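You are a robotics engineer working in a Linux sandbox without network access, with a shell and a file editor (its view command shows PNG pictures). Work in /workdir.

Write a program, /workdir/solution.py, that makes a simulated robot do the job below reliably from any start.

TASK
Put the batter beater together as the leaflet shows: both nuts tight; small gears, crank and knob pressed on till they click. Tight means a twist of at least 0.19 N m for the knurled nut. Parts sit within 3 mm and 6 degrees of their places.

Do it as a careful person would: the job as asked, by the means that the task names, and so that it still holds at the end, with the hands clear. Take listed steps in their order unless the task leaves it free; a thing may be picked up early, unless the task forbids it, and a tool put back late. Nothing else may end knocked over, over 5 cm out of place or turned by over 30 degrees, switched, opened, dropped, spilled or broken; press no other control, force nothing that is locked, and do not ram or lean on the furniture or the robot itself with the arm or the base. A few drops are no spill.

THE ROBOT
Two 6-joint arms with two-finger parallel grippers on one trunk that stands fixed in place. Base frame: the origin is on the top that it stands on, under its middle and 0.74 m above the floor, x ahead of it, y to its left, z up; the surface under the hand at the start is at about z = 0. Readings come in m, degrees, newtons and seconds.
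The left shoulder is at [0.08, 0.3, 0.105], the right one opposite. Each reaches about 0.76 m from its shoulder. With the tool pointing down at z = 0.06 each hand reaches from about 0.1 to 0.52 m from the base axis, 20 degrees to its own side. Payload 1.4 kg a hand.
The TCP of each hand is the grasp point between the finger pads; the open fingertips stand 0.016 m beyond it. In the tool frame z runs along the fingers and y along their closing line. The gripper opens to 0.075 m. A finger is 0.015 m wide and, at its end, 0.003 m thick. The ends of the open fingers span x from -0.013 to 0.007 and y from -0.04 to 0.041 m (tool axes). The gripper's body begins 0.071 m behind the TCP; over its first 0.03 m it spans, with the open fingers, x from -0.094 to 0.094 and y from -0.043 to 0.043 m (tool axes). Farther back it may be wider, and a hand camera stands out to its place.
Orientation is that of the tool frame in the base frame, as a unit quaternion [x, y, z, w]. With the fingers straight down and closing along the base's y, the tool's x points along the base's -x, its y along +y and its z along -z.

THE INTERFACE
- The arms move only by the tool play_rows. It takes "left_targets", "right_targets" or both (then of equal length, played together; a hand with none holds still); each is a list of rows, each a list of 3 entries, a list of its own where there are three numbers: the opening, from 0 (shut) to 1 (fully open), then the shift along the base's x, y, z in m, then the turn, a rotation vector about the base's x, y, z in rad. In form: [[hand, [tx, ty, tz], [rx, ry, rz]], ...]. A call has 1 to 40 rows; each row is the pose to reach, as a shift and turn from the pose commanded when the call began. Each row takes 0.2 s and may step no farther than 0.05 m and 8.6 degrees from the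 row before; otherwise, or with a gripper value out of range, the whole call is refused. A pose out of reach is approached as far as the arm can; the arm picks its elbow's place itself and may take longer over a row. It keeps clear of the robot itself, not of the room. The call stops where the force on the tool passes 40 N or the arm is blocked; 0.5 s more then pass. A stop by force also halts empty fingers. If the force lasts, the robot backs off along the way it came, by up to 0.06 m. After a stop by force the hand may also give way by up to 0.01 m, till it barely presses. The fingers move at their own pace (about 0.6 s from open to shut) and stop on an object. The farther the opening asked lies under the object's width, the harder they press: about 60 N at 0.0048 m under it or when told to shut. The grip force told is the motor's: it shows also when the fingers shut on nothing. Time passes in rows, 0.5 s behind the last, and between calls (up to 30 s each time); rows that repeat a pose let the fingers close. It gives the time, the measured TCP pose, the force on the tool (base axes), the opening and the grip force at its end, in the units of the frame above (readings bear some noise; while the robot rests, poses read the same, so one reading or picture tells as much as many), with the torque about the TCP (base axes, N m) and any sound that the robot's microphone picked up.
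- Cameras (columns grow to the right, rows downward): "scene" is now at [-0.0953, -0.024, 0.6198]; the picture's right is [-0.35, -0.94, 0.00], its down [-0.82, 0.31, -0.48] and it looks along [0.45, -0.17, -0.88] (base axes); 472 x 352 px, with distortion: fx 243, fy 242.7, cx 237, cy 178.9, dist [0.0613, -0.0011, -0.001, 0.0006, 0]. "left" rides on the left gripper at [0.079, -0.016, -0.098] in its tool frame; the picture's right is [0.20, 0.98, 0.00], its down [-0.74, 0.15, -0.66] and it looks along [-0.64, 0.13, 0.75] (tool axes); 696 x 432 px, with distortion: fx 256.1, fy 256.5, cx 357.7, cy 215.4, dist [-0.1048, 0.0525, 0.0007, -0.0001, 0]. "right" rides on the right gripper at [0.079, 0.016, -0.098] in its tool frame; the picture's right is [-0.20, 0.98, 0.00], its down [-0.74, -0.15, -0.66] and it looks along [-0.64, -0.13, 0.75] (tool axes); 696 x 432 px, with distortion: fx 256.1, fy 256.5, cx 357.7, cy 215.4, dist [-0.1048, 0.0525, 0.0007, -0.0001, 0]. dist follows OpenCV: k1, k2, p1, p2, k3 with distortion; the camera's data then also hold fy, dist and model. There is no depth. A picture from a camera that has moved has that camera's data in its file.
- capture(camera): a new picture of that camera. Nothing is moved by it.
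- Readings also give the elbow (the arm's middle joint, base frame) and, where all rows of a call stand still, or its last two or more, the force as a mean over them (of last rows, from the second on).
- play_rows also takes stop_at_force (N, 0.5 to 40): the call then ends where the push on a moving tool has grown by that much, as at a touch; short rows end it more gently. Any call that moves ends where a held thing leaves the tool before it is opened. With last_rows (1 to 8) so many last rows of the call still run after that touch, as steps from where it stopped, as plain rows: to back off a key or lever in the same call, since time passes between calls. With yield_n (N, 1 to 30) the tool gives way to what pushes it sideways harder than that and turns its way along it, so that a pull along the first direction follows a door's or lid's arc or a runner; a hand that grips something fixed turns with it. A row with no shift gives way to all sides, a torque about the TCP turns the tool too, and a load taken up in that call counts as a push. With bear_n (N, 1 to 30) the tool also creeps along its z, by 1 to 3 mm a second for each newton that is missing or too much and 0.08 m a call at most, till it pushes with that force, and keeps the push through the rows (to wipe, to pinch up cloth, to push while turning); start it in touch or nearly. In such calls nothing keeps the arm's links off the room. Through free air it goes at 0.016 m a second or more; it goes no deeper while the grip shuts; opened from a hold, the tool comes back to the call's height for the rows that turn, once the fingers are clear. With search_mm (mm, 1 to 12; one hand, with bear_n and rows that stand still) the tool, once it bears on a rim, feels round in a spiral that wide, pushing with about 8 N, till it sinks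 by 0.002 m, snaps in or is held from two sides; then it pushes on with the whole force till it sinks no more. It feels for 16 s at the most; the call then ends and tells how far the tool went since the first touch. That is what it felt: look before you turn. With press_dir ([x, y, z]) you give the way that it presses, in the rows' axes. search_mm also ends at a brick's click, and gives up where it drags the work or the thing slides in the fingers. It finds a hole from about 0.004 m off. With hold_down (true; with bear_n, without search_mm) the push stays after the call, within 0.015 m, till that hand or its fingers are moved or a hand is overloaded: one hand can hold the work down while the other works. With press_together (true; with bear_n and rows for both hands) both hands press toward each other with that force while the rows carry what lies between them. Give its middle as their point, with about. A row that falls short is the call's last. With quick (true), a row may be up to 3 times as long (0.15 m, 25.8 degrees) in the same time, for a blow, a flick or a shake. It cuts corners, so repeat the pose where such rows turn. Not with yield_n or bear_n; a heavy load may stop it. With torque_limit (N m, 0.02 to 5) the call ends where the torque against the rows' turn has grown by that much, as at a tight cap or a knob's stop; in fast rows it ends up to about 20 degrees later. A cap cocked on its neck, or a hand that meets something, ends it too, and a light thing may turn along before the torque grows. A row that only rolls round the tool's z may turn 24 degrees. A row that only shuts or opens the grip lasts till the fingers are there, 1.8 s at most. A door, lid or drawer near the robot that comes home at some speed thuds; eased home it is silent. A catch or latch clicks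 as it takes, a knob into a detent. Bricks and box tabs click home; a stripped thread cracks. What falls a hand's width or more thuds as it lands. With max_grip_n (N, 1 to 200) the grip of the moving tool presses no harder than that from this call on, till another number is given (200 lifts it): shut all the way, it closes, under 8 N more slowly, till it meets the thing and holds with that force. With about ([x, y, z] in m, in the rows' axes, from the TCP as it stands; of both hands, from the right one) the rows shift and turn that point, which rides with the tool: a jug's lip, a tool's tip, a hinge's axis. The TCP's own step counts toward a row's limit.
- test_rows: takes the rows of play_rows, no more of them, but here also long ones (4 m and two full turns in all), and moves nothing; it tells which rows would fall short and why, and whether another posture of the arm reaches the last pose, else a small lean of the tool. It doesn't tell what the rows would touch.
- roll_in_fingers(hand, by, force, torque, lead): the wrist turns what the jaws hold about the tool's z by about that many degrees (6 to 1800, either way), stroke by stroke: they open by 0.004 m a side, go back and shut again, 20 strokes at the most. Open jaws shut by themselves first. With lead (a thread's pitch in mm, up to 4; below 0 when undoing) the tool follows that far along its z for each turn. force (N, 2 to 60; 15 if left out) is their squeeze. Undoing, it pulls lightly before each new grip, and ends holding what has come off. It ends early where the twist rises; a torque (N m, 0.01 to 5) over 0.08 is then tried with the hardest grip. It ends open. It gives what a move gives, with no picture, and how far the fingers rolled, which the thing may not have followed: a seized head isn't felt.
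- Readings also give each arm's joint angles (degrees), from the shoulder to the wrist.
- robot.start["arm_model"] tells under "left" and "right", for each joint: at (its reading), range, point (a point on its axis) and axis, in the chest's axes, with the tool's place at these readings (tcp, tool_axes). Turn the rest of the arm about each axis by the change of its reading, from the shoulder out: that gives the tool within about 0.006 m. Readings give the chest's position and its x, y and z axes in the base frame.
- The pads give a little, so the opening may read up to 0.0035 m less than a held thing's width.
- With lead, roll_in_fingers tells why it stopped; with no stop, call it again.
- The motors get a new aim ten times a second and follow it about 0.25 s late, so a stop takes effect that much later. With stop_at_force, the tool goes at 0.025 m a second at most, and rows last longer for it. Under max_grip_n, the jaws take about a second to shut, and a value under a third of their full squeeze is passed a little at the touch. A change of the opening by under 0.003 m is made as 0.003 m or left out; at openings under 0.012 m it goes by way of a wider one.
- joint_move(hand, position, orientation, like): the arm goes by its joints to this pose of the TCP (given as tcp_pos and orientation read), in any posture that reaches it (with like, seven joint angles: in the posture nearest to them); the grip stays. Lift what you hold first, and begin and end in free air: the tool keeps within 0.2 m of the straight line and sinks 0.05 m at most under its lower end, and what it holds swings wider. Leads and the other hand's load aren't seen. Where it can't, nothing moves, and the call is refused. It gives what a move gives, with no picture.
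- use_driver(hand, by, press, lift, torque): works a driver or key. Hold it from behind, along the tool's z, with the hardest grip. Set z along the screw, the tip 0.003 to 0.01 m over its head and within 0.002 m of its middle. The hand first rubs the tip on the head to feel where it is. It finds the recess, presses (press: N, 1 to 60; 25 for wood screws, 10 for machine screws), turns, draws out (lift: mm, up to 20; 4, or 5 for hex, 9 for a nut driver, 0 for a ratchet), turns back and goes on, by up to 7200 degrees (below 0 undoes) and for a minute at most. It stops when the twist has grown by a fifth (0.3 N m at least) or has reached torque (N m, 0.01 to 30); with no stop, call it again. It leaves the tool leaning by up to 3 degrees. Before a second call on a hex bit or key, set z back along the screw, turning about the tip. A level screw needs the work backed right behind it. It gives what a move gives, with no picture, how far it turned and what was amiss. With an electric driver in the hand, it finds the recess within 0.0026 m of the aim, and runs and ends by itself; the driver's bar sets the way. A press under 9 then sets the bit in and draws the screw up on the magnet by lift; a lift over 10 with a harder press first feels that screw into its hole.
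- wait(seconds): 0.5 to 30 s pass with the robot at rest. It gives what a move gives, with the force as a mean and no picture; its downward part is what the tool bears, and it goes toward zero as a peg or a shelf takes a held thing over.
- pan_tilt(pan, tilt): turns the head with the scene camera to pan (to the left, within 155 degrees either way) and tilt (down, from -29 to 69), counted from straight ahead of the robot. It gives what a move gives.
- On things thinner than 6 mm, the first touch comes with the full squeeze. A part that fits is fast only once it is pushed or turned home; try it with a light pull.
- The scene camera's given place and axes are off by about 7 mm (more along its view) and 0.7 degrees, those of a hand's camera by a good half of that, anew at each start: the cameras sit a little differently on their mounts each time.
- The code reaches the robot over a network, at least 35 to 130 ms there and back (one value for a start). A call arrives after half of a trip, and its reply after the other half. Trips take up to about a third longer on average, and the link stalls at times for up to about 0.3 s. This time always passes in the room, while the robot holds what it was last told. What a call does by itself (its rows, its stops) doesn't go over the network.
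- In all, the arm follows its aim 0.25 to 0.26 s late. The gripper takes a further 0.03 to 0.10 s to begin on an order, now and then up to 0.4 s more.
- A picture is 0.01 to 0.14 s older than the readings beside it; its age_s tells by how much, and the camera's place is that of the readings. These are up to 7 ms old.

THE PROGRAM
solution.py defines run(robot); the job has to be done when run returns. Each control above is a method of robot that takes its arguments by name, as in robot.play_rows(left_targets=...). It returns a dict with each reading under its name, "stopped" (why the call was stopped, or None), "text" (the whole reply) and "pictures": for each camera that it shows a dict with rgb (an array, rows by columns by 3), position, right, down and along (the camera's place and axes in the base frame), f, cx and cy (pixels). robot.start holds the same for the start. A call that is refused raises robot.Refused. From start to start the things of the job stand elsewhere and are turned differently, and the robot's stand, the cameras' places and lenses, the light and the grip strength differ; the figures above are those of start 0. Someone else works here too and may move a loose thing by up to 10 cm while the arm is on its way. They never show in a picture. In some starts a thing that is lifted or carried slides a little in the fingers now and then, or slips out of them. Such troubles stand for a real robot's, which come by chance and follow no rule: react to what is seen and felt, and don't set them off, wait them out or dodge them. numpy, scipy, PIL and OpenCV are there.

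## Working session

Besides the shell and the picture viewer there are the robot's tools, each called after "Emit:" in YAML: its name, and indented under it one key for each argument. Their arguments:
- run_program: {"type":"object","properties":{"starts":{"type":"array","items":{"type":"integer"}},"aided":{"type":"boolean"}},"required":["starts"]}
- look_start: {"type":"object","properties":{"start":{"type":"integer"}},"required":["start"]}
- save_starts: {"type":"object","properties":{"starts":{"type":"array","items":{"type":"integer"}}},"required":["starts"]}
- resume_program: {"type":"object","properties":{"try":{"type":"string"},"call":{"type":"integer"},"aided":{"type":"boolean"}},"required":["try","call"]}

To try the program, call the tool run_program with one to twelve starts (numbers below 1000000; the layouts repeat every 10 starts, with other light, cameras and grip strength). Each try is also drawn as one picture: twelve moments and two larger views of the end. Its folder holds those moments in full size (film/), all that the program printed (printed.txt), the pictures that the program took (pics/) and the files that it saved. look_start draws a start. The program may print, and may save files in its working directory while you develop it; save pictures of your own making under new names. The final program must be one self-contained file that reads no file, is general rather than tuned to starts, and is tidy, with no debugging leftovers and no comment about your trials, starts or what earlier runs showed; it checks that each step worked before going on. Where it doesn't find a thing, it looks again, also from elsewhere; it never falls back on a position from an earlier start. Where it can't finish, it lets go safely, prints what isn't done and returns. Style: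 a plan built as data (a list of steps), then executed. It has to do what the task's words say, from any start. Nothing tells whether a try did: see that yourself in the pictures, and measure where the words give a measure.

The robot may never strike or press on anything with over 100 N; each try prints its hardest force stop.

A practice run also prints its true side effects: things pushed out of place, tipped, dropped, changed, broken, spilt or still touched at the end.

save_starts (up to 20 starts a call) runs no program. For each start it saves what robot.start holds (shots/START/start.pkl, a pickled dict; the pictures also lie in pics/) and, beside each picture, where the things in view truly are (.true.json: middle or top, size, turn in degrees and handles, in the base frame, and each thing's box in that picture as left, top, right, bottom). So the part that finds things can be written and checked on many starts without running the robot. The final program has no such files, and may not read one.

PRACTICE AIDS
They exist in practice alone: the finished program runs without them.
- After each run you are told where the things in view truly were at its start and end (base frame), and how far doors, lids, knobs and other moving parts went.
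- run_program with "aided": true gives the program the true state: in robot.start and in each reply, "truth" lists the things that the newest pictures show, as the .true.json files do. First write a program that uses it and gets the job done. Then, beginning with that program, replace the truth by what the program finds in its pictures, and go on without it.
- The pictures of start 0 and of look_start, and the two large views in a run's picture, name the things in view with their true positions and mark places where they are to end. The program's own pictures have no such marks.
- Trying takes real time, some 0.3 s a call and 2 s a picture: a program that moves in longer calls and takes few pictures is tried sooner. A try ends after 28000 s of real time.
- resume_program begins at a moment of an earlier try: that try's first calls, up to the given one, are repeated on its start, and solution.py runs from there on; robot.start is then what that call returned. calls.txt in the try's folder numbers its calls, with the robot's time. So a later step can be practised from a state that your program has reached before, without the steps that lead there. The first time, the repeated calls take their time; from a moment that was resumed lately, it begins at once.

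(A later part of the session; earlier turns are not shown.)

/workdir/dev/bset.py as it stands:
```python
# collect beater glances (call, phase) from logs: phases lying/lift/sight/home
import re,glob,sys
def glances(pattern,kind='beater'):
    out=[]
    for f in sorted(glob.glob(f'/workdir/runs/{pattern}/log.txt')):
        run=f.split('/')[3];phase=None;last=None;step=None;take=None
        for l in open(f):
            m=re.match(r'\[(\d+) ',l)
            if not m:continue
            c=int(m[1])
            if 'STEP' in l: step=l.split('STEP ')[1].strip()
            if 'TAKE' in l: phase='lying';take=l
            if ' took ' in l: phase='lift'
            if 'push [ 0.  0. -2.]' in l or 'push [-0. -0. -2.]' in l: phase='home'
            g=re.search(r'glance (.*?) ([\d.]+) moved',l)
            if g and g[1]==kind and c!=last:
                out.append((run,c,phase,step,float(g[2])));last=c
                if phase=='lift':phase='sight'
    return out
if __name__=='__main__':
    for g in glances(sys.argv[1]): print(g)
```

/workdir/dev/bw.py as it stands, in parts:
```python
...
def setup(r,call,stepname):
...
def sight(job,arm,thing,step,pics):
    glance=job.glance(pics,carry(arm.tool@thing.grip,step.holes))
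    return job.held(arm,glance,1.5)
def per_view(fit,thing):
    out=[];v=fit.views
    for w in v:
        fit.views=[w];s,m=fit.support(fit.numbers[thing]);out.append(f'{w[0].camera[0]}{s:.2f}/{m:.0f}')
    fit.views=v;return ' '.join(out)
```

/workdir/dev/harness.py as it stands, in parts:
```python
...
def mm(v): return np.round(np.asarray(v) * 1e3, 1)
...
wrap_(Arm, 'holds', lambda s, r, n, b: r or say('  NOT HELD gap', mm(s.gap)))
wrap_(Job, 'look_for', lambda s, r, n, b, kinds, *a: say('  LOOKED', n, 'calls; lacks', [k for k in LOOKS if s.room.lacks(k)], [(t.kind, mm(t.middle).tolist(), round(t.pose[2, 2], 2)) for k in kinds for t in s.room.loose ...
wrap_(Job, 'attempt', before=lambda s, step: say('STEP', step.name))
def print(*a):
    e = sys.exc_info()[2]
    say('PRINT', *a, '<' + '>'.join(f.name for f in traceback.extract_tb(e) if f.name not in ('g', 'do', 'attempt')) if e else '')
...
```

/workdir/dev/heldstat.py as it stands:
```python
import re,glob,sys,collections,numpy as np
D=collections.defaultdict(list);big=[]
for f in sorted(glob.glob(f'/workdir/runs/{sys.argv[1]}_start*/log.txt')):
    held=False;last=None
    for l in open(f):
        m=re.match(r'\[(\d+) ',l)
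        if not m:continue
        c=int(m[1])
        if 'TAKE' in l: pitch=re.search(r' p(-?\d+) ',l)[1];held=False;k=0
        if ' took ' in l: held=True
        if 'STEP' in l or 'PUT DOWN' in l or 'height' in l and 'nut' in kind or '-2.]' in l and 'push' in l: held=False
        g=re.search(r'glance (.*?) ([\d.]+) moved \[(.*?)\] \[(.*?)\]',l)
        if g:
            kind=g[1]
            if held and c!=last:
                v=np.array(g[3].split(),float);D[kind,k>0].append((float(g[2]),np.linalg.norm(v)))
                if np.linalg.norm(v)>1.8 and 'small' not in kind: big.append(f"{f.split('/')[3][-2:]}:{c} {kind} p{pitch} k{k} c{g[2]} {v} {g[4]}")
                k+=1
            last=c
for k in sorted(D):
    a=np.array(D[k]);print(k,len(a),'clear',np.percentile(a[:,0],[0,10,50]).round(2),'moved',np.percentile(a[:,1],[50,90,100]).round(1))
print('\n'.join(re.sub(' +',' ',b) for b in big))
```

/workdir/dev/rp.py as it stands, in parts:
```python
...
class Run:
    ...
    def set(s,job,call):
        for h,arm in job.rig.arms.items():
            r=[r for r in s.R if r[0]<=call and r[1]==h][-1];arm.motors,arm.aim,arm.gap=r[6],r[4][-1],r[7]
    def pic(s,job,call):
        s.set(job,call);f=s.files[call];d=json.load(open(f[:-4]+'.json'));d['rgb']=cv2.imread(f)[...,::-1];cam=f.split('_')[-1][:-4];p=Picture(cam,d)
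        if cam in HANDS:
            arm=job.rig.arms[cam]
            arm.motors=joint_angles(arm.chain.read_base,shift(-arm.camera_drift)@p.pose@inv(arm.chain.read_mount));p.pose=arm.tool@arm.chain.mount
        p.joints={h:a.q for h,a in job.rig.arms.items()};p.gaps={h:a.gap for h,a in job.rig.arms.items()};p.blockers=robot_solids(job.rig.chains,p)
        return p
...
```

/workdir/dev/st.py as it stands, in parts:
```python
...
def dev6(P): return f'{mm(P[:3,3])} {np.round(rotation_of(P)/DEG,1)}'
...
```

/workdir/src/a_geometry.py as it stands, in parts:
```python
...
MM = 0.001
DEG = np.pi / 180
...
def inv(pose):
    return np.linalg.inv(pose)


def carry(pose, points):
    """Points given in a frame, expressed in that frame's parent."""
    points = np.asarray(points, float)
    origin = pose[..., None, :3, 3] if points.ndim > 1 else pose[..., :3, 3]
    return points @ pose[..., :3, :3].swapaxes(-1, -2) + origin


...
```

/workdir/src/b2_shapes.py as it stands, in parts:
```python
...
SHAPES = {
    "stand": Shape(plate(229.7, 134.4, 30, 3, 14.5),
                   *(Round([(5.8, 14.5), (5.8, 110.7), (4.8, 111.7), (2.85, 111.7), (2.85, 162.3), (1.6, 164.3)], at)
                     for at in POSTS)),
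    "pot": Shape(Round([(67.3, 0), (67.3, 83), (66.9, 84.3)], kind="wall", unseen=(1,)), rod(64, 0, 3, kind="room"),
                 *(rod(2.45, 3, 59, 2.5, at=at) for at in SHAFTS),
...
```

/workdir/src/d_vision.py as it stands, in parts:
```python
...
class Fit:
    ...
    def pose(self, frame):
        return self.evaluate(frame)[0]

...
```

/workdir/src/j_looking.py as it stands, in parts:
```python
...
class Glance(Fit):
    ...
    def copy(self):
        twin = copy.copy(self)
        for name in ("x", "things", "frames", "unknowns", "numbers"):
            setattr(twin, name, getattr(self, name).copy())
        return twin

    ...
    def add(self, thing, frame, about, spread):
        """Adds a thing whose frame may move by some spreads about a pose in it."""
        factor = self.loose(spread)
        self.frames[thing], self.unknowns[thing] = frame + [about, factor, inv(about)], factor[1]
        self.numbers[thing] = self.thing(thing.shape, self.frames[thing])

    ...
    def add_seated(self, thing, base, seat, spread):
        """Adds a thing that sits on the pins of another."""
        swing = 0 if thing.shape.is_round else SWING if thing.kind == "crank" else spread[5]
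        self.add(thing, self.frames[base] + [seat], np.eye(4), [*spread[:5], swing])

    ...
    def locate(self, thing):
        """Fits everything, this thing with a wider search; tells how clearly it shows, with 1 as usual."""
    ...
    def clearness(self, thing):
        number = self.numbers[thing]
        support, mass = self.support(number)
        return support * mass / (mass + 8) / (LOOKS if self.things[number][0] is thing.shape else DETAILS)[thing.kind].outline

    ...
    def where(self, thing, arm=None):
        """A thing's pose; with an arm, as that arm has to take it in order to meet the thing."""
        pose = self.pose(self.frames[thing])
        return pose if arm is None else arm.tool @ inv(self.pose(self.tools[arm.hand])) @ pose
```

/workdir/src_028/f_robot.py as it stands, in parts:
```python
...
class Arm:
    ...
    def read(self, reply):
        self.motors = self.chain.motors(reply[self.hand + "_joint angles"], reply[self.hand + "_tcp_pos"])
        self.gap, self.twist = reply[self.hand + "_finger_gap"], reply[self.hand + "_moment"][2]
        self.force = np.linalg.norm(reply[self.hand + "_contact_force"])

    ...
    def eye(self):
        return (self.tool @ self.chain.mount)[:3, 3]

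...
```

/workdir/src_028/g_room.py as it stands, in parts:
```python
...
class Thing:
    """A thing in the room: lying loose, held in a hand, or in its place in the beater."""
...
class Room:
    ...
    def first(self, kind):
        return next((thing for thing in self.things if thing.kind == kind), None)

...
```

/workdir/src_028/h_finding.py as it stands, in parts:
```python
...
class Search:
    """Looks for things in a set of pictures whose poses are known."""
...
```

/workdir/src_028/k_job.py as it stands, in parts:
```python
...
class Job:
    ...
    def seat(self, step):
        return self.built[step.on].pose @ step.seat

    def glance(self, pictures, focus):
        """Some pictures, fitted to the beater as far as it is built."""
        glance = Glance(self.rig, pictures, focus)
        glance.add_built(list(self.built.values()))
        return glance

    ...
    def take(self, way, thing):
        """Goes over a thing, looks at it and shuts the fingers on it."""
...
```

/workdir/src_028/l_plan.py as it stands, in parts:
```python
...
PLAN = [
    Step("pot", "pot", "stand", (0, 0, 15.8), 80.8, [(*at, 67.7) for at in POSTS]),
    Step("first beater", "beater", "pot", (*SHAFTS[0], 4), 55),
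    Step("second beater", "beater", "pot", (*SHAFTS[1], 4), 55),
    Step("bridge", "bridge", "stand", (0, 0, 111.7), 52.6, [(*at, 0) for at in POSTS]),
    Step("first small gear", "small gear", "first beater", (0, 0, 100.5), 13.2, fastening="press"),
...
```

View /workdir/v/a.jpg

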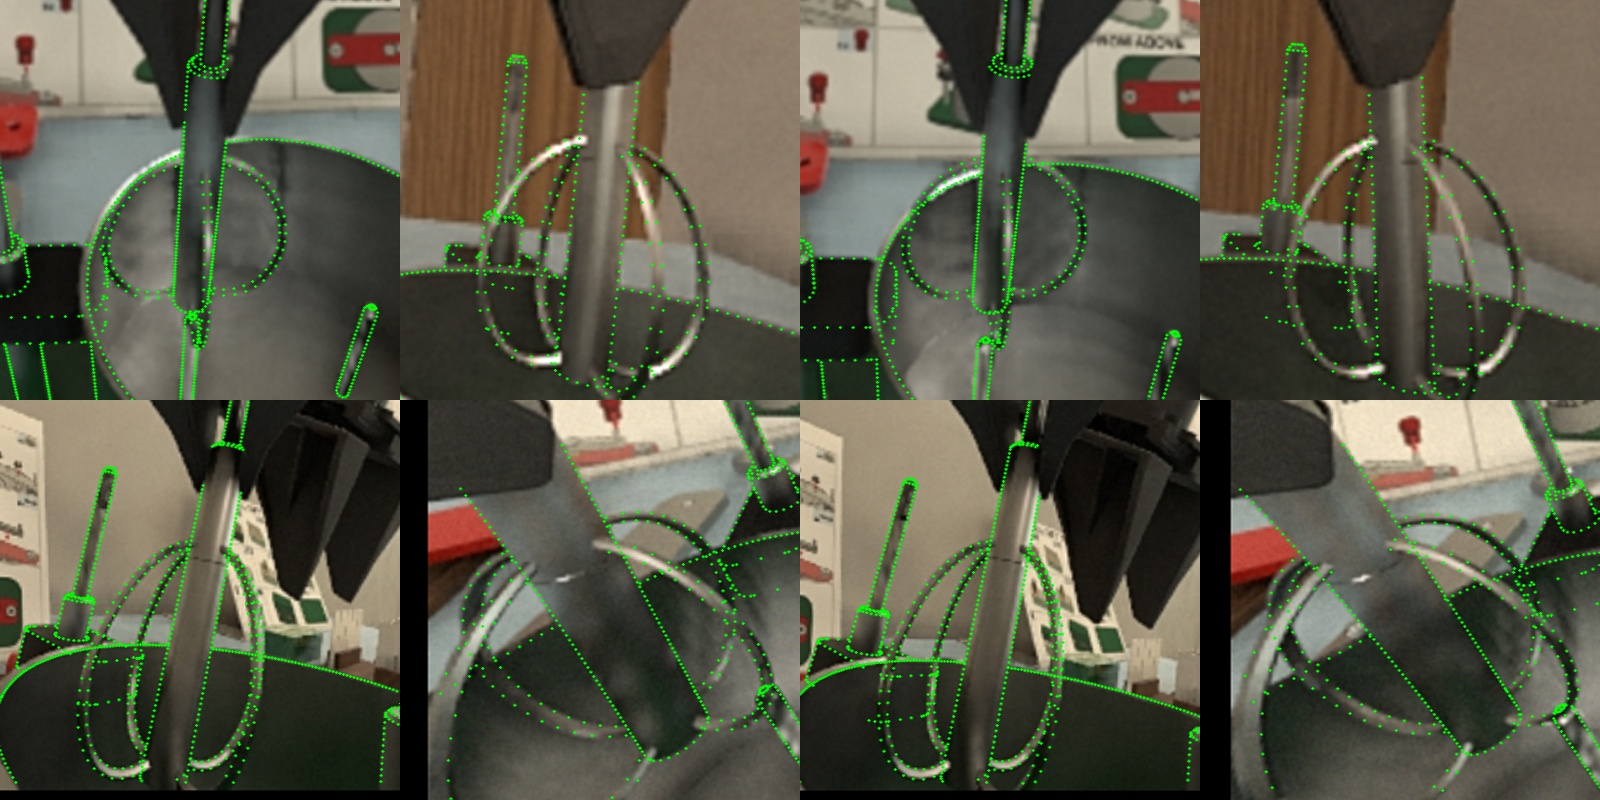

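```bash
cd /workdir && cat >> dev/bw.py <<'EOF'
def home(r,call,stepname):
    job=r.job(call-1);pics=r.pics(job,call);step=next(s for s in PLAN if s.name==stepname)
    job.built.setdefault('stand',job.room.first('stand'))
    loose=job.room.loose(step.kind);thing=loose[0] if loose else Thing(step.kind,np.eye(4))
    job.threaded=thing;thing.pose=job.seat(step)
    return job,thing,step,pics
EOF
cat > /tmp/t.py <<'EOF'
from bw import *
runs={}
for run,call,ph,name,c in glances('02[78]*'):
    r=runs.setdefault(run,Run(run))
    try:
        if ph=='sight':
            a=setup(r,call,name);job,arm,thing,step,pics=a;g0=thing.grip.copy();fit=sight(*a)
            print(run[-2:],call,ph,c,round(fit.clearness(thing),2),per_view(fit,thing),mm(carry(inv(g0)@thing.grip,[0,0,0])))
        if ph=='home':
            job,thing,step,pics=home(r,call,name);base=job.built[step.on]
            g=job.glance(pics,carry(job.seat(step),step.holes));out=[]
            for play in (1.4,5):
                fit=g.copy();fit.add_seated(thing,base,step.seat,np.array([MM,MM,2.5*MM,DEG,DEG,DEG])*play);cl=fit.locate(thing)
                out.append(f'{cl:.2f} {per_view(fit,thing)} {dev6(inv(fit.where(base)@step.seat)@fit.where(thing))}')
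            print(run[-2:],call,ph,c,' | '.join(out))
    except Exception as e: print(run,call,ph,repr(e))
EOF
dev/py /tmp/t.py > /tmp/o.txt; grep sight /tmp/o.txt | sort -k5 -n | awk 'NR<=14||NR%10==0'; grep home /tmp/o.txt | sed 's/  */ /g'
```

```text
34 203 sight 0.93 1.12 l0.46/259 r0.45/202 [1.1 0.  3. ]
35 360 sight 0.68 1.16 l0.50/241 r0.43/131 [ 0.2  0.6 -3.4]
28 132 sight 0.92 1.18 l0.47/154 r0.50/111 [2.3 0.6 1.8]
31 208 sight 1.05 1.19 l0.47/121 r0.50/161 [ 5.1 -0.2  2. ]
31 204 sight 1.18 1.22 l0.48/119 r0.52/162 [ 4.9 -0.1  1.9]
35 370 sight 0.76 1.22 l0.51/236 r0.48/141 [ 0.6  0.3 -3.5]
28 128 sight 1.1 1.23 l0.50/154 r0.52/110 [2.4 0.7 1.8]
35 365 sight 0.74 1.23 l0.53/236 r0.46/144 [ 0.3  0.5 -3.5]
36 200 sight 1.13 1.23 l0.43/161 r0.58/158 [-1.5 -0.2  1. ]
20 122 sight 1.12 1.24 l0.47/171 r0.55/152 [1.5 0.2 2.3]
24 166 sight 1.13 1.24 l0.51/163 r0.51/156 [ 1.5 -0.4  1.5]
24 242 sight 1.29 1.24 l0.48/178 r0.54/180 [-0.2  0.6  2.2]
26 200 sight 1.12 1.24 l0.52/127 r0.50/149 [ 5.7  0.3 -1.1]
32 196 sight 1.14 1.24 l0.46/204 r0.58/145 [ 0.2 -0.2  2.9]
36 205 sight 1.21 1.26 l0.47/162 r0.56/158 [-1.7 -0.1  1.2]
22 160 sight 1.4 1.28 l0.55/242 r0.49/185 [ 0.6 -0.3  1.7]
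35 222 sight 1.16 1.32 l0.56/208 r0.50/105 [ 1.7  0.8 -2.1]
37 378 sight 1.28 1.35 l0.48/134 r0.61/168 [-0.4 -0.1  2. ]
23 144 sight 1.32 1.4 l0.58/148 r0.57/160 [0.6 0.3 1.4]
31 154 sight 1.58 1.48 l0.62/123 r0.59/159 [ 2.3 -0.1 -2. ]
20 131 home 1.26 1.28 l0.54/34 r0.55/82 [ 0.4 -0.3 0.6] [ 0.3 -0.1 -0. ] | 1.27 l0.54/34 r0.55/82 [ 0.4 -0.2 0.6] [ 0.3 -0.2 0. ]
20 163 home 0.93 1.17 l0.45/44 r0.51/135 [ 0.5 -0.2 -0.2] [-0.5 0. 0. ] | 1.17 l0.44/45 r0.51/135 [ 0.5 -0.2 -0.2] [-0.5 0. 0. ]
22 137 home 1.31 1.31 l0.53/64 r0.57/84 [0.6 0.2 0.7] [ 0. -0.8 -0. ] | 1.31 l0.53/63 r0.57/85 [0.6 0.3 0.7] [ 0. -0.9 0. ]
22 169 home 1.06 1.08 l0.55/58 r0.41/155 [-0.5 0.8 0.1] [ 0.2 -0.2 -0. ] | 1.08 l0.55/58 r0.41/155 [-0.5 0.9 0.1] [ 0.2 -0.2 0. ]
23 126 home 1.07 1.19 l0.43/13 r0.54/74 [0.3 0.9 0.5] [ 0.3 -0.3 -0. ] | 1.19 l0.42/13 r0.54/74 [0.3 1.1 0.5] [ 0.5 -0.4 0. ]
23 156 home 1.12 1.23 l0.49/106 r0.52/132 [ 0.4 -0.1 0.2] [-0. -0. -0.] | 1.23 l0.49/106 r0.52/132 [ 0.5 -0.1 0.2] [-0. -0.1 0. ]
24 175 home 1.01 1.15 l0.44/142 r0.54/80 [ 0.4 -0.4 0.4] [-0.6 -0.1 0. ] | 1.15 l0.44/142 r0.54/81 [ 0.5 -0.5 0.4] [-0.6 -0.1 0. ]
24 251 home 1.26 1.25 l0.57/71 r0.49/72 [0.2 0.6 0.9] [ 0.2 0.1 -0. ] | 1.25 l0.56/71 r0.50/72 [0.2 0.6 0.9] [ 0.2 0.1 -0. ]
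25 130 home 1.11 1.19 l0.44/39 r0.56/64 [0.2 0.4 0.7] [ 0.3 0.2 -0. ] | 1.19 l0.44/39 r0.56/64 [0.2 0.4 0.8] [0.3 0.2 0. ]
25 220 home 1.2 1.20 l0.35/17 r0.53/125 [-0.1 1.2 1.3] [0.1 0.3 0. ] | 1.20 l0.35/17 r0.53/125 [-0.2 1.3 1.2] [0.2 0.4 0. ]
26 129 home 1.21 1.36 l0.46/50 r0.71/51 [-0.8 0.3 0.3] [0.2 0.1 0. ] | 1.35 l0.46/50 r0.70/50 [-0.8 0.3 0.3] [ 0.2 0.2 -0. ]
26 209 home 0.96 1.01 l0.43/24 r0.44/65 [-0.4 -0.1 0.2] [-0.3 0.4 0. ] | 1.02 l0.44/24 r0.45/66 [-0.9 -0.1 0.1] [-0.3 0.7 0. ]
28 153 home 0.99 1.17 l0.50/125 r0.47/36 [-0.9 -0.1 0.5] [0.1 0.3 0. ] | 1.17 l0.50/125 r0.47/36 [-1.1 -0.1 0.5] [ 0.1 0.5 -0. ]
28 185 home 1.18 1.22 l0.48/138 r0.64/36 [ 0.5 -0.1 0.5] [ 0.1 0.3 -0. ] | 1.22 l0.48/138 r0.64/36 [ 0.5 -0.1 0.5] [ 0.1 0.3 -0. ]
29 130 home 1.08 0.95 l0.35/122 r0.65/27 [-0.9 0.9 -0.7] [0.4 0.2 0. ] | 0.96 l0.35/122 r0.65/27 [-1.1 1.1 -0.9] [0.5 0.3 0. ]
29 168 home 1.22 1.22 l0.57/95 r0.45/109 [0.8 0. 0.4] [-0.4 -0.6 0. ] | 1.19 l0.56/96 r0.43/106 [1.1 1.4 0.4] [ 0.7 -0.9 0. ]
30 129 home 1.3 1.37 l0.65/55 r0.53/80 [ 0.2 -0.2 0.6] [ 0.2 -0.2 -0. ] | 1.37 l0.65/55 r0.53/81 [ 0.2 -0.2 0.7] [ 0.2 -0.2 0. ]
31 176 home 1.16 1.19 l0.51/49 r0.49/135 [ 0.5 -0.7 0.3] [-0.3 -0.1 -0. ] | 1.19 l0.51/49 r0.49/135 [ 0.5 -0.8 0.3] [-0.4 -0.1 0. ]
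31 219 home 1.05 1.14 l0.37/39 r0.56/63 [ 1.4 -0.8 -0.5] [ 0.1 -0.5 0. ] | 1.15 l0.38/39 r0.57/63 [ 1.6 -1.1 -0.5] [-0.1 -0.6 0. ]
32 218 home 0.98 1.06 l0.38/128 r0.63/48 [0.2 0.7 1. ] [0.3 0.2 0. ] | 1.06 l0.38/128 r0.63/48 [0.2 0.8 1. ] [ 0.3 0.2 -0. ]
34 215 home 0.82 0.93 l0.39/180 r0.38/79 [-0.4 0.5 0.8] [-0.2 -0.2 0. ] | 0.94 l0.39/179 r0.38/79 [-0.4 0.6 0.8] [-0.1 -0.1 0. ]
35 243 home 0.89 1.07 l0.50/20 r0.46/74 [-0.3 -0.2 0.6] [-0.3 -0.3 -0. ] | 1.07 l0.51/19 r0.45/74 [-0.3 -0.4 0.6] [-0.4 -0.4 0. ]
35 381 home 0.73 0.63 l0.64/22 r0.18/98 [ 2.1 -0.4 -0.9] [ 0.7 0.6 -0. ] | 0.62 l0.57/22 r0.19/90 [ 6.1 -2. -0.4] [5.2 1.5 0. ]
36 214 home 1.03 1.25 l0.55/62 r0.51/133 [-0.2 -0.1 0.8] [ 0. 0.1 -0. ] | 1.25 l0.55/62 r0.51/133 [-0.2 -0.1 0.8] [0. 0.1 0. ]
36 270 home 1.12 1.09 l0.45/20 r0.49/61 [ 0.4 -1. 0.3] [-0.1 -0.5 0. ] | 1.10 l0.45/20 r0.49/62 [ 0.7 -1.2 0.2] [-0.1 -0.7 -0. ]
37 203 home 1.23 1.33 l0.64/72 r0.50/103 [ 0.7 -0.5 0.6] [-0.2 -0.1 0. ] | 1.33 l0.64/71 r0.50/103 [ 0.7 -0.5 0.6] [-0.2 -0.1 0. ]
37 386 home 1.05 1.07 l0.38/152 r0.58/75 [ 0.6 -0.1 0.6] [-0. -0.2 0. ] | 1.07 l0.38/153 r0.57/75 [ 0.7 -0.1 0.6] [-0. -0.3 0. ]
39 132 home 0.77 0.71 l0.34/116 r0.18/43 [-2.8 -2.4 8.6] [ 0.4 -0.1 -0. ] | 1.16 l0.49/116 r0.48/38 [ -5. -12.9 0.4] [ 0.3 0.1 -0. ]
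39 173 home 0.88 0.99 l0.37/134 r0.52/59 [0.1 0.1 0.7] [ 0.4 -0.2 -0. ] | 0.96 l0.35/134 r0.52/59 [-0.6 0.5 0.3] [1.8 1. 0. ]
```

```bash
cd /workdir && python3 dev/heldstat.py '02[78]' | cut -c1-130 | head -90
```

```text
('beater', False) 45 clear [0.96 1.06 1.46] moved [0.9 1.7 5.4]
('beater', True) 71 clear [0.68 1.04 1.21] moved [0.5 1.8 4.3]
('bridge', False) 23 clear [0.43 0.88 1.01] moved [0.6 1.6 2.4]
('bridge', True) 31 clear [0.83 0.87 0.96] moved [0.2 1.  5.5]
('cover', False) 11 clear [0.64 0.66 0.92] moved [1.  1.9 2. ]
('cover', True) 24 clear [0.82 0.87 1.07] moved [0.2 0.8 1.5]
('crank', False) 18 clear [1.05 1.15 1.38] moved [1.4 2.7 3.9]
('crank', True) 17 clear [1.16 1.32 1.44] moved [0.4 1.4 1.9]
('drive gear', False) 10 clear [0.93 1.02 1.08] moved [0.8 1.5 1.6]
('drive gear', True) 23 clear [0.78 0.87 1.02] moved [0.3 1.  1.9]
('knob', False) 10 clear [1.01 1.03 1.12] moved [2.7 4.1 5. ]
('knob', True) 17 clear [0.79 0.99 1.19] moved [0.6 2.3 4.4]
('nut', False) 24 clear [0.7  0.79 1.03] moved [1.  1.7 2. ]
('nut', True) 42 clear [0.68 0.79 0.94] moved [0.3 1.2 1.4]
('pot', False) 18 clear [0.98 0.99 1.1 ] moved [1.5 2.6 3.5]
('pot', True) 43 clear [1.06 1.16 1.28] moved [0.5 1.9 2.4]
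('sleeve', False) 22 clear [0.96 1.04 1.21] moved [0.8 1.3 1.7]
('sleeve', True) 47 clear [0.99 1.15 1.22] moved [0.3 1.  2.1]
('small gear', False) 28 clear [0.7  0.78 0.89] moved [1.2 2.1 7.7]
('small gear', True) 50 clear [0.8  0.9  1.04] moved [0.5 1.7 7.2]
20:72 pot p30 k0 c1.47 [ 1.1 0.9 -1.7] 3.3 0.1 1.1
20:83 pot p30 k2 c1.34 [ 1.9 -0. -0.4] 0.1 -0.6 -0.4
20:694 crank p0 k0 c1.24 [ 1.2 0.5 -1.3] -1.6 1.9 -0.3
20:716 crank p60 k0 c1.38 [-2.3 0.4 1.9] 0.3 -2. -0.6
20:722 crank p60 k1 c1.33 [ 0.8 -0.6 -1.6] 1.8 0.9 1.6
20:756 crank p20 k0 c1.05 [-1.8 0.1 1.2] -0.2 -0.5 0.2
20:788 knob p90 k1 c1.19 [-1.1 -0.3 1.6] -0. -1.9 -0.3
22:395 cover p30 k0 c0.93 [-1.6 0.1 1.2] -1.2 0.3 0.8
22:842 crank p30 k0 c1.18 [-0.7 -0. -2.4] -1.9 0.9 0.3
22:868 knob p70 k0 c1.03 [ 1.5 0.5 -3.7] 0.5 -3.6 -1.5
22:874 knob p70 k1 c0.93 [-1.4 -0.2 1.6] -0.6 -1.5 1.1
23:178 bridge p50 k1 c0.96 [4.1 0.1 3.6] 0.2 0.8 -0. 
23:408 sleeve p20 k2 c1.19 [ 1. -0.2 1.8] -0.6 -0.1 0.2
23:841 crank p10 k0 c1.38 [ 3.5 0.3 -1.6] -1.7 -1.2 -0.2
23:930 knob p60 k0 c1.18 [ 1.6 0.1 -2.6] -0.5 1. 1. 
23:970 knob p20 k0 c1.04 [-0.8 -0.1 2.6] 0.6 -0.5 -0.2
24:127 pot p20 k2 c1.34 [ 2.1 0. -0.8] 0. -0.3 -0.1
24:231 beater p40 k0 c1.41 [-0.8 0. -2.1] -0.2 -0.3 0.2
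24:927 knob p60 k0 c1.30 [ 1.8 -0.1 -2.2] -0.2 0.7 0.3
25:474 nut p20 k0 c1.08 [-1.3 -0.3 -1.5] 0.6 -0.3 -0.2
26:86 pot p30 k3 c1.28 [-1.9 -0.4 -0.4] 0.2 0.5 1.5
26:491 sleeve p80 k1 c1.43 [1.5 0.3 1.2] 0.1 -1.1 -0.1
26:910 crank p20 k0 c1.08 [-1.5 -0. 1.2] -0.1 -0.2 -0.4
26:938 knob p-40 k0 c1.28 [ 1.6 0.3 -1.4] 0.8 3.7 0.5
26:945 knob p-40 k1 c1.13 [-1.7 0.2 4.1] 0.1 1.5 0. 
28:78 pot p30 k1 c1.27 [-0.5 0.6 -1.9] 0.3 0.5 -0.6
28:87 pot p30 k3 c1.29 [1.2 0.3 1.4] -0.7 -0.5 0.4
28:139 beater p30 k4 c1.20 [ 2.2 -0.2 -1.3] -0.1 -0.2 0.4
28:494 nut p20 k0 c0.91 [-1.1 0.1 1.5] -0.4 -0.8 0.1
28:946 knob p-70 k0 c1.06 [ 3.7 -0.4 -3.4] 0.1 -2.1 -0.4
29:151 beater p30 k1 c1.08 [ 2. -0.1 1.9] -0.1 -2.1 0.1
29:154 beater p30 k2 c1.10 [1.3 0. 1.3] -0. -0.6 0. 
29:294 drive gear p20 k1 c0.95 [ 1.5 0.1 -1.2] -0.5 1.4 0.1
29:783 knob p-40 k0 c1.34 [ 1.7 0.3 -2.1] 0.5 1.8 0.4
29:809 knob p30 k1 c1.23 [-1.2 -0.2 2.2] -0.2 2.8 0.1
30:72 pot p30 k0 c1.60 [ 3.2 0.8 -1.2] 3.6 -0.8 0.6
31:72 pot p20 k0 c1.10 [-0.6 -0.5 1.8] -2.3 -0.4 -2. 
31:100 pot p40 k0 c1.35 [ 3.3 -0.9 -0.4] -2.7 -1.5 -1. 
32:190 beater p50 k0 c1.61 [-2.2 0.1 -1.5] -0.3 -0.7 0.4
34:72 pot p20 k0 c1.07 [2.1 0.8 0.4] 2.2 -0.3 0. 
34:79 pot p20 k1 c1.29 [ 1.9 -0.1 -1.5] 0.1 0.6 -0.5
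34:198 beater p50 k1 c1.28 [-2.5 -0.2 0.3] -0.3 2.9 0.3
35:193 beater p-90 k0 c1.17 [-0.3 -0.3 -1.8] -0.1 -4.6 -0.3
35:227 beater p70 k2 c1.04 [-4. -0.2 -1.6] -0. -0.1 0. 
35:353 beater p70 k0 c1.40 [-3.8 0.7 3.8] -0. -3.5 0.3
35:360 beater p70 k1 c0.68 [ 1.6 -0.3 1.3] 0. 0.3 0.6
35:370 beater p70 k3 c0.76 [-1.6 0. 1.4] 0. 2.3 -0.1
35:472 bridge p40 k1 c0.97 [3.8 0.2 3.6] 0.4 0.6 -0.6
37:485 bridge p20 k1 c1.12 [ 1.6 -0. 3.6] -1.3 0.2 0.7
37:921 cover p-20 k0 c1.09 [0.7 0.1 1.8] -0.9 0.7 -0.3
39:113 beater p20 k1 c1.10 [ 1.6 -0.2 -1.4] 0.6 4.5 -0.2
39:282 bridge p-30 k0 c0.85 [-1.7 0.2 1.7] 1.5 -0.7 0.7
39:340 bridge p80 k0 c0.92 [1.7 0.1 1.7] 0. 0.3 0.1
```

```bash
cd /workdir && for s in 30 32 35 36 39; do echo "== $s"; grep -E "PRINT|LOOKED|DROP|TRUTH" runs/028_start$s/log.txt | sed 's/  */ /g' | cut -c1-230 | head -14; done; cat dev/sv2.py
```

```text
== 30
[144 t266 r809] DROP second beater at [394.7 -49.1 211.2]
[145 t267 r811] PRINT second beater: staged drop <put_on>thread
[211 t375 r1047] LOOKED 63 calls; lacks [] [('beater', [314.9, -259.0, 16.1], np.float64(-0.21))]
[211 t375 r1047] TRUTH [('wire beater', [233, -130, 77], 0), ('wire beater', [487, 76, 36], 98)]
[221 t419 r1123] PRINT second beater: the beater is not where it was <put_on>fetch>take
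[283 t521 r1381] LOOKED 62 calls; lacks [] [('beater', [506.5, -414.6, 15.5], np.float64(0.01))]
[283 t521 r1381] TRUTH [('wire beater', [233, -130, 77], 0), ('wire beater', [487, 76, 36], 98)]
[295 t561 r1456] PRINT second beater: the beater is not where it was <put_on>fetch>take
[353 t663 r1717] LOOKED 58 calls; lacks ['beater'] []
[353 t663 r1717] TRUTH [('wire beater', [233, -130, 77], 0), ('wire beater', [487, 76, 36], 98)]
[405 t766 r1978] LOOKED 52 calls; lacks ['beater'] []
[405 t766 r1978] TRUTH [('wire beater', [233, -130, 77], 0), ('wire beater', [487, 76, 36], 98)]
[459 t872 r2196] LOOKED 54 calls; lacks ['beater'] []
[459 t872 r2196] TRUTH [('wire beater', [233, -130, 77], 0), ('wire beater', [487, 76, 36], 98)]
== 32
[113 t217 r752] DROP first beater at [420. -99.5 236.6]
[114 t218 r753] PRINT first beater: staged drop <put_on>thread
[180 t314 r958] LOOKED 63 calls; lacks ['beater'] [('beater', [460.7, -59.9, 56.9], np.float64(1.0))]
[180 t314 r958] TRUTH [('wire beater', [383, -146, 22], 88), ('wire beater', [457, -58, 57], 0)]
[262 t464 r1324] LOOKED 44 calls; lacks [] [('beater', [233.4, -46.4, 16.2], np.float64(-0.21))]
[262 t464 r1324] TRUTH [('wire beater', [383, -146, 22], 88), ('wire beater', [311, -112, 77], 0)]
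[267 t499 r1404] PRINT second beater: the beater is not where it was <put_on>fetch>take>go_over
[333 t606 r1683] LOOKED 66 calls; lacks [] [('beater', [451.3, -270.2, 24.4], np.float64(-0.27))]
[333 t606 r1683] TRUTH [('wire beater', [383, -146, 22], 88), ('wire beater', [311, -112, 77], 0)]
[345 t655 r1797] PRINT second beater: the beater is not where it was <put_on>fetch>take
[409 t760 r2067] LOOKED 64 calls; lacks [] [('beater', [347.4, -613.3, 14.7], np.float64(-0.19))]
[409 t760 r2067] TRUTH [('wire beater', [383, -146, 22], 88), ('wire beater', [311, -112, 77], 0)]
[409 t760 r2089] PRINT second beater: the beater is not where it was <put_on>fetch
[462 t875 r2248] LOOKED 53 calls; lacks ['beater'] []
== 35
[111 t227 r430] DROP first beater at [ 270.9 -366.6 194.2]
[112 t228 r431] PRINT first beater: staged drop <put_on>thread
[180 t342 r649] LOOKED 65 calls; lacks [] [('beater', [625.1, -360.3, 14.9], np.float64(-0.23)), ('beater', [249.3, -331.6, 22.5], np.float64(-0.14))]
[180 t342 r649] TRUTH [('wire beater', [252, -350, 23], 103), ('wire beater', [621, -355, 15], 103)]
[277 t594 r1253] DROP second beater at [302.8 131.9 70.8]
[278 t596 r1255] PRINT second beater: staged drop <put_on>thread
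[342 t683 r1486] LOOKED 61 calls; lacks [] [('beater', [300.9, 111.5, 15.1], np.float64(-0.22))]
[342 t683 r1486] TRUTH [('wire beater', [184, -120, 77], 0), ('wire beater', [295, 114, 15], 103)]
[387 t793 r1784] PRINT bridge: the bridge is not where it was <put_on>fetch>take>go_over
[451 t879 r2006] LOOKED 64 calls; lacks [] [('bridge', [386.8, 14.4, 14.5], np.float64(1.0))]
[451 t879 r2006] TRUTH [('gear bridge', [383, 18, 12], 0)]
[491 t973 r2216] PRINT bridge: the bridge is not down on its seat <
[524 t1039 r2349] PRINT bridge: the bridge is not down on its seat <
[553 t1096 r2475] PRINT bridge: the bridge is not down on its seat <
== 36
[74 t143 r275] DROP pot at [171. 99.8 242.3]
[75 t144 r276] PRINT pot: staged drop <put_on>thread
[144 t250 r464] LOOKED 66 calls; lacks [] [('pot', [224.6, 156.7, 43.5], np.float64(1.0))]
[144 t250 r464] TRUTH [('beating pot', [227, 158, 43], 0)]
[317 t674 r1461] DROP first small gear at [ 235.6 -369.9 109.1]
[318 t676 r1463] PRINT first small gear: staged drop <put_on>thread
[387 t786 r1726] LOOKED 66 calls; lacks [] [('small gear', [371.9, -279.5, 17.0], np.float64(1.0)), ('small gear', [194.6, -398.1, 9.1], np.float64(1.0))]
[387 t786 r1726] TRUTH [('drive gear', [438, -180, 23], 0), ('small gear', [380, -275, 17], 0), ('small gear', [204, -396, 9], 0)]
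[394 t804 r1770] PRINT first small gear: the small gear is not where it was <put_on>fetch>take>go_over
[458 t911 r2028] LOOKED 64 calls; lacks [] [('small gear', [371.9, -279.5, 17.0], np.float64(1.0)), ('small gear', [201.1, -298.7, 8.8], np.float64(1.0))]
[458 t911 r2028] TRUTH [('drive gear', [438, -180, 23], 0), ('small gear', [380, -275, 17], 0), ('small gear', [209, -296, 9], 0)]
[512 t1034 r2274] DROP second small gear at [ 296.4 -240.8 166.6]
[513 t1035 r2276] PRINT second small gear: staged drop <put_on>thread
[579 t1133 r2440] LOOKED 63 calls; lacks [] [('small gear', [338.0, -267.3, 19.6], np.float64(-0.46))]
== 39
[213 t431 r953] PRINT bridge: the bridge is not down on its seat <
[221 t448 r990] PRINT bridge: the bridge is not where it was <retake>take>go_over
[250 t505 r1148] PRINT bridge: the bridge is not down on its seat <
[258 t518 r1171] PRINT bridge: the bridge is not where it was <retake>take>go_over
[295 t589 r1399] PRINT bridge: the bridge is not down on its seat <
[324 t653 r1607] PRINT bridge: the bridge is not down on its seat <
[352 t708 r1788] PRINT bridge: the bridge is not down on its seat <
# offline replay of a run's survey: sv2.py run_startN [kinds to debug]
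exec(open('/workdir/dev/det1.py').read().split("if __name__")[0])
def run_pictures(run,upto=60):
    R=pickle.load(open(f'/workdir/runs/{run}/rec.pkl','rb'));P=[];ch={h:Chain(h) for h in HANDS};drift={}
    caps=[int(l.split()[0]) for l in open(f'/workdir/runs/{run}/calls.txt') if 'capture' in l]
    files=sorted(f for f in glob.glob(f'/workdir/runs/{run}/pics/*.png') if '/000_' not in f)
    for c,f in zip(caps,files):
        if c>upto:break
        d=json.load(open(f[:-4]+'.json'));d['rgb']=cv2.imread(f)[...,::-1];cam=f.split('_')[-1][:-4];p=Picture(cam,d)
        for h in HANDS:
            r=[r for r in R if r[0]<=c and r[1]==h][-1];lag=r[4][-1]-r[6]
            p.joints[h]=r[6]-BACKLASH*np.tanh(lag/(.2*DEG))-SAG*STIFFNESS*lag;p.gaps[h]=r[7]
        if cam in HANDS:p.pose=ch[cam].tool(p.joints[cam])@ch[cam].mount
        P.append(p)
        if sum(q.camera=='scene' for q in P)==3:break
    return ch,P
_ex=Search.examine;LOGS=[]
def examine(self,kind,poses):
    m,p=_ex(self,kind,poses);LOGS.append((kind,round(m,2),(carry(p,SHAPES[kind].middle)*1e3).round().tolist(),round(heading(p[:3,0])/DEG),round(p[2,2],2)));return m,p
Search.examine=examine
if __name__=='__main__':
    ch,P=run_pictures(sys.argv[1]);room=Room(None);room.level=0
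    C=Calibration(ch,P);C.by_landmarks();Search(room,P).find(['stand']);C.level_by(room.first('stand'))
    for kinds in (LARGE,SMALL,SMALL):
        if any(map(room.lacks,kinds)):
            Search(room,P).find(kinds);C.by_things(room.things)
    print('lacks',[k for k in LOOKS if room.lacks(k)])
    for l in LOGS:
        if l[0] in sys.argv[2:] or (len(sys.argv)==2 and l[1]>.5):print(l)
    for p in P:p.slopes=p.grain=p.features=None
    pickle.dump((ch,P,[(t.kind,t.pose) for t in room.things]),open('/tmp/sv2.pkl','wb'))
```

```bash
cd /workdir && python3 - <<'EOF'
import re,glob,collections,numpy as np
D=collections.defaultdict(list)
for f in sorted(glob.glob('/workdir/runs/02[478]_start*/log.txt')):
    L=open(f).read().splitlines()
    for i,l in enumerate(L):
        if 'CHECK' in l or 'nut h' in l:
            c=re.match(r'\[(\d+) ',l)[1];cs=[]
            for m in L[max(0,i-12):i]:
                g=re.search(r'glance (.*?) ([\d.]+) moved',m)
                if g and m.startswith(f'[{c} '): cs.append(float(g[2]));kind=g[1]
            if cs: D[kind,'CHECK' in l].append(max(cs))
for k in sorted(D): print(k,len(D[k]),np.sort(D[k])[:6],np.median(D[k]))
EOF
```

```text
('beater', True) 46 [0.73 0.77 0.81 0.82 0.85 0.88] 1.0750000000000002
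('bridge', True) 40 [0.52 0.53 0.53 0.53 0.56 0.59] 1.11
('cover', True) 15 [0.98 1.02 1.03 1.07 1.07 1.08] 1.1
('crank', True) 19 [0.86 0.91 0.95 1.26 1.3  1.31] 1.36
('drive gear', True) 15 [1.08 1.08 1.12 1.12 1.16 1.17] 1.2
('knob', True) 10 [0.93 1.   1.03 1.07 1.11 1.12] 1.1150000000000002
('nut', False) 713 [0.56 0.57 0.57 0.58 0.58 0.59] 0.89
('nut', True) 35 [0.8  0.83 0.84 0.9  0.9  0.91] 0.98
('pot', True) 26 [1.   1.04 1.17 1.18 1.19 1.19] 1.255
('sleeve', True) 30 [1.25 1.28 1.34 1.36 1.36 1.37] 1.435
('small gear', True) 39 [0.56 0.61 0.81 0.85 0.86 0.89] 1.12
```

```bash
cd /workdir && for d in runs/02[0-8]_start*; do python3 - $d <<'EOF'
import re,sys,os
f=sys.argv[1]+'/log.txt'
if os.path.exists(f):
    L=open(f).read().splitlines();took=None;take=None;staged=False
    for i,l in enumerate(L):
        if ' TAKE ' in l: take=l;staged=False
        if ' took ' in l: took=l
        if 'DROP' in l: staged=True
        if not staged and took and (('TEXT' in l and re.search('slip|left the|leaves|lost|thud',l)) or 'NOT HELD' in l):
            t=lambda l:int(re.search(r' t(\d+)',l)[1]);c=lambda l:int(re.match(r'\[(\d+)',l)[1])
            nxt=next((m for m in L[i:] if 'LOOKED' in m),'')
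            print(sys.argv[1][5:],c(l),'+%d calls +%ds'%(c(l)-c(took),t(l)-t(took)),re.sub(' +',' ',take.split('TAKE')[1])[:58],'|',l.split(']',1)[1][:60],'|',re.sub('np.float64|lacks| ','',nxt.split('calls;')[-1])[:110])
            took=None
EOF
done
```

```text
024_start14 378 +28 calls +77s  small gear right p50 w14.8 c3.0 at [536.9 -88. 12.8] up 0 |  TEXT play_rows heard: thud / stops so far: 1 | [][('smallgear',[660.7,371.3,16.9],(-0.29)),('smallgear',[181.0,-314.9,6.3],(0.99))]
024_start15 143 +34 calls +75s  beater right p140 w42.0 c5.8 at [ 625.2 -361. 14.9] up -0 |    NOT HELD gap 37.1 | [][('beater',[625.1,-361.0,16.3],(-0.23))]
024_start16 914 +47 calls +99s  crank right p20 w14.0 c1.4 at [267.9 -39.4 174.1] up 1.00 |    NOT HELD gap 0.0 | ['knob'][]
024_start19 383 +43 calls +113s  small gear left p50 w14.8 c2.9 at [ 418. -152.8 16.9] up  |    NOT HELD gap 0.0 | [][('smallgear',[436.1,-168.7,18.5],(1.0))]
027_start23 288 +1 calls +2s  drive gear right p20 w17.8 c0.7 at [ 557.8 -358.9 22.5] u |  TEXT play_rows stopped in row 4 (right hand): the held thin | [][('drivegear',[555.7,-350.6,22.7],(1.0))]
027_start25 476 +4 calls +5s  nut right p20 w24.3 c3.9 at [ 446.4 -425.2 13.9] up 1.00 |  TEXT play_rows heard: thud / stopped in row 5 (right hand): | [][('nut',[368.3,-229.9,13.8],(1.0)),('nut',[367.3,-490.3,7.7],(1.0))]
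027_start25 2247 +248 calls +294s  nut left p60 w24.3 c7.1 at [ 127.8 -119.2 154.5] up 1.00 |  TEXT play_rows stopped in row 1 (left hand): the held thing | 
027_start26 223 +4 calls +5s  bridge left p30 w44.0 c0.9 at [426.3 152.9 27.4] up 0.99 |  TEXT play_rows stopped in row 3 (left hand): the held thing | [][('bridge',[434.0,125.0,28.7],(1.0))]
028_start30 219 +78 calls +157s  beater right p100 w11.7 c4.5 at [ 314.9 -259. 16.1] up -0 |    NOT HELD gap 0.0 | [][('beater',[506.5,-414.6,15.5],(0.01))]
028_start32 343 +155 calls +304s  beater right p110 w11.7 c4.1 at [ 451.3 -270.2 24.4] up - |    NOT HELD gap 0.0 | [][('beater',[347.4,-613.3,14.7],(-0.19))]
028_start34 300 +110 calls +221s  beater right p70 w5.8 c3.0 at [292.7 88.4 18.9] up -0.18 |    NOT HELD gap 10.6 | [][('beater',[334.2,66.5,16.5],(-0.22))]
028_start34 379 +3 calls +5s  beater left p70 w11.7 c3.5 at [334.2 66.5 16.5] up -0.22 |  TEXT play_rows heard: thud | 
028_start36 512 +3 calls +5s  small gear right p10 w14.8 c2.2 at [ 201.1 -298.7 8.8] up |  TEXT play_rows heard: thud | [][('smallgear',[338.0,-267.3,19.6],(-0.46))]
028_start36 604 +17 calls +32s  small gear right p-50 w14.8 c2.9 at [135. 0. 11.9] up 0.0 |    NOT HELD gap 21.8 | ['smallgear'][]
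028_start37 291 +2 calls +1s  beater right p20 w11.7 c0.8 at [ 299.5 -156.7 65.9] up 1. |    NOT HELD gap 4.6 | [][('beater',[295.7,-163.7,65.9],(1.0))]
028_start37 511 +3 calls +5s  small gear left p10 w14.8 c1.2 at [223.8 15.6 9. ] up 1.0 |  TEXT play_rows heard: thud | [][('smallgear',[405.2,-290.6,9.1],(1.0)),('smallgear',[242.0,-8.5,8.8],(1.0))]
028_start37 627 +3 calls +5s  small gear right p30 w14.8 c2.0 at [ 405.2 -290.6 9.1] up |  TEXT play_rows heard: thud | [][('smallgear',[439.0,-191.4,19.0],(1.0))]
```

```bash
cd /workdir && cat > dev/lf.py <<'EOF'
# replay of look_for: looks(run) lists them; replay(run, k) gives (job, pictures, truth)
from rp import *
def looks(r):
    out=[]
    for i,l in enumerate(r.log):
        c=re.match(r'\[(\d+)',l)
        if 'LOOK FOR' in l: a=int(c[1]);kinds=eval(l.split('LOOK FOR')[1].split(']')[0]+']');near=l
        if 'LOOKED' in l:
            tr=eval(r.log[i+1].split('TRUTH')[1]) if 'TRUTH' in r.log[i+1] else []
            out.append((a,int(c[1]),kinds,tr))
    return out
def replay(r,look):
    a,b,kinds,tr=look;job=r.job(a);room=job.room
    job.built.setdefault('stand',room.first('stand'))
    room.things=[t for t in room.things if t.base is not None or t.kind not in kinds];room.missed=[]
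    pics=[r.pic(job,c) for c in sorted(r.files) if a<c<=b]
    return job,pics
def verdict(job,look):
    out=[]
    for t in job.room.things:
        if t.kind in look[2] and t.base is None:
            d=[(np.linalg.norm(np.array(x[1])-t.middle/MM),x[2]) for x in look[3] if x[0].split()[-1]==t.kind.split()[-1]]
            out.append(f'{t.kind} {(t.middle/MM).round().astype(int).tolist()} tilt {np.arccos(t.pose[2,2])/DEG:.0f} '+(f'off {min(d)[0]:.0f} true tilt {min(d)[1]}' if d else ''))
    return out
_ex=Search.examine;LOGS=[]
def examine(self,kind,*a):
    m,p=_ex(self,kind,*a);LOGS.append((kind,float(round(m,2)),(carry(p,SHAPES[kind].middle)*1e3).round().astype(int).tolist(),round(np.arccos(p[2,2])/DEG)));return m,p
Search.examine=examine
if __name__=='__main__':
    for f in sorted(glob.glob('/workdir/runs/028*')):
        r=Run(f.split('/')[-1]);seen=set()
        for k,l in enumerate(looks(r)):
            key=str([(x[1],x[2]) for x in l[3] if x[0].split()[-1] in ' '.join(l[2]) and x[1][2]<70 and 'drive' not in x[0] or 'drive gear' in l[2] and 'drive' in x[0]])
            if key not in seen: print(r.run,k,l[:3],key)
            seen.add(key)
EOF
dev/py dev/lf.py
```

```text
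028_start30 0 (148, 211, ['beater']) [([487, 76, 36], 98)]
028_start31 0 (313, 375, ['small gear']) [([217, -199, 9], 0)]
028_start31 1 (468, 533, ['sleeve']) [([496, -10, 11], 0), ([509, 28, 8], 90)]
028_start31 2 (588, 653, ['sleeve']) [([529, 10, 8], 90)]
028_start31 3 (904, 969, ['nut']) [([108, -291, 12], 90)]
028_start32 0 (117, 180, ['beater']) [([383, -146, 22], 88), ([457, -58, 57], 0)]
028_start32 1 (218, 262, ['beater']) [([383, -146, 22], 88)]
028_start34 0 (119, 180, ['beater']) [([592, -194, 57], 0), ([342, 65, 20], 91)]
028_start34 1 (302, 366, ['beater']) [([289, 7, 56], 21), ([341, 55, 15], 103)]
028_start35 0 (115, 180, ['beater']) [([252, -350, 23], 103), ([621, -355, 15], 103)]
028_start35 1 (281, 342, ['beater']) [([295, 114, 15], 103)]
028_start35 2 (387, 451, ['bridge']) [([383, 18, 12], 0)]
028_start36 0 (78, 144, ['pot']) [([227, 158, 43], 0)]
028_start36 1 (321, 387, ['small gear']) [([380, -275, 17], 0), ([204, -396, 9], 0)]
028_start36 2 (394, 458, ['small gear']) [([380, -275, 17], 0), ([209, -296, 9], 0)]
028_start36 3 (516, 579, ['small gear']) [([345, -263, 18], 117)]
028_start36 4 (606, 666, ['small gear']) [([138, -4, 10], 117)]
028_start37 0 (110, 172, ['beater']) [([457, -30, 65], 0), ([302, -146, 65], 0)]
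028_start37 1 (220, 281, ['beater']) [([302, -144, 65], 0)]
028_start37 2 (294, 357, ['beater']) [([299, -149, 65], 0)]
028_start37 3 (404, 467, ['bridge']) [([435, 355, 29], 0)]
028_start37 4 (515, 577, ['small gear']) [([239, 2, 9], 0), ([414, -272, 9], 0)]
028_start37 5 (631, 695, ['small gear']) [([443, -171, 17], 0)]
028_start37 6 (846, 910, ['cover']) [([505, 357, 21], 0)]
028_start37 7 (1117, 1181, ['nut']) [([495, 243, 6], 180)]
```

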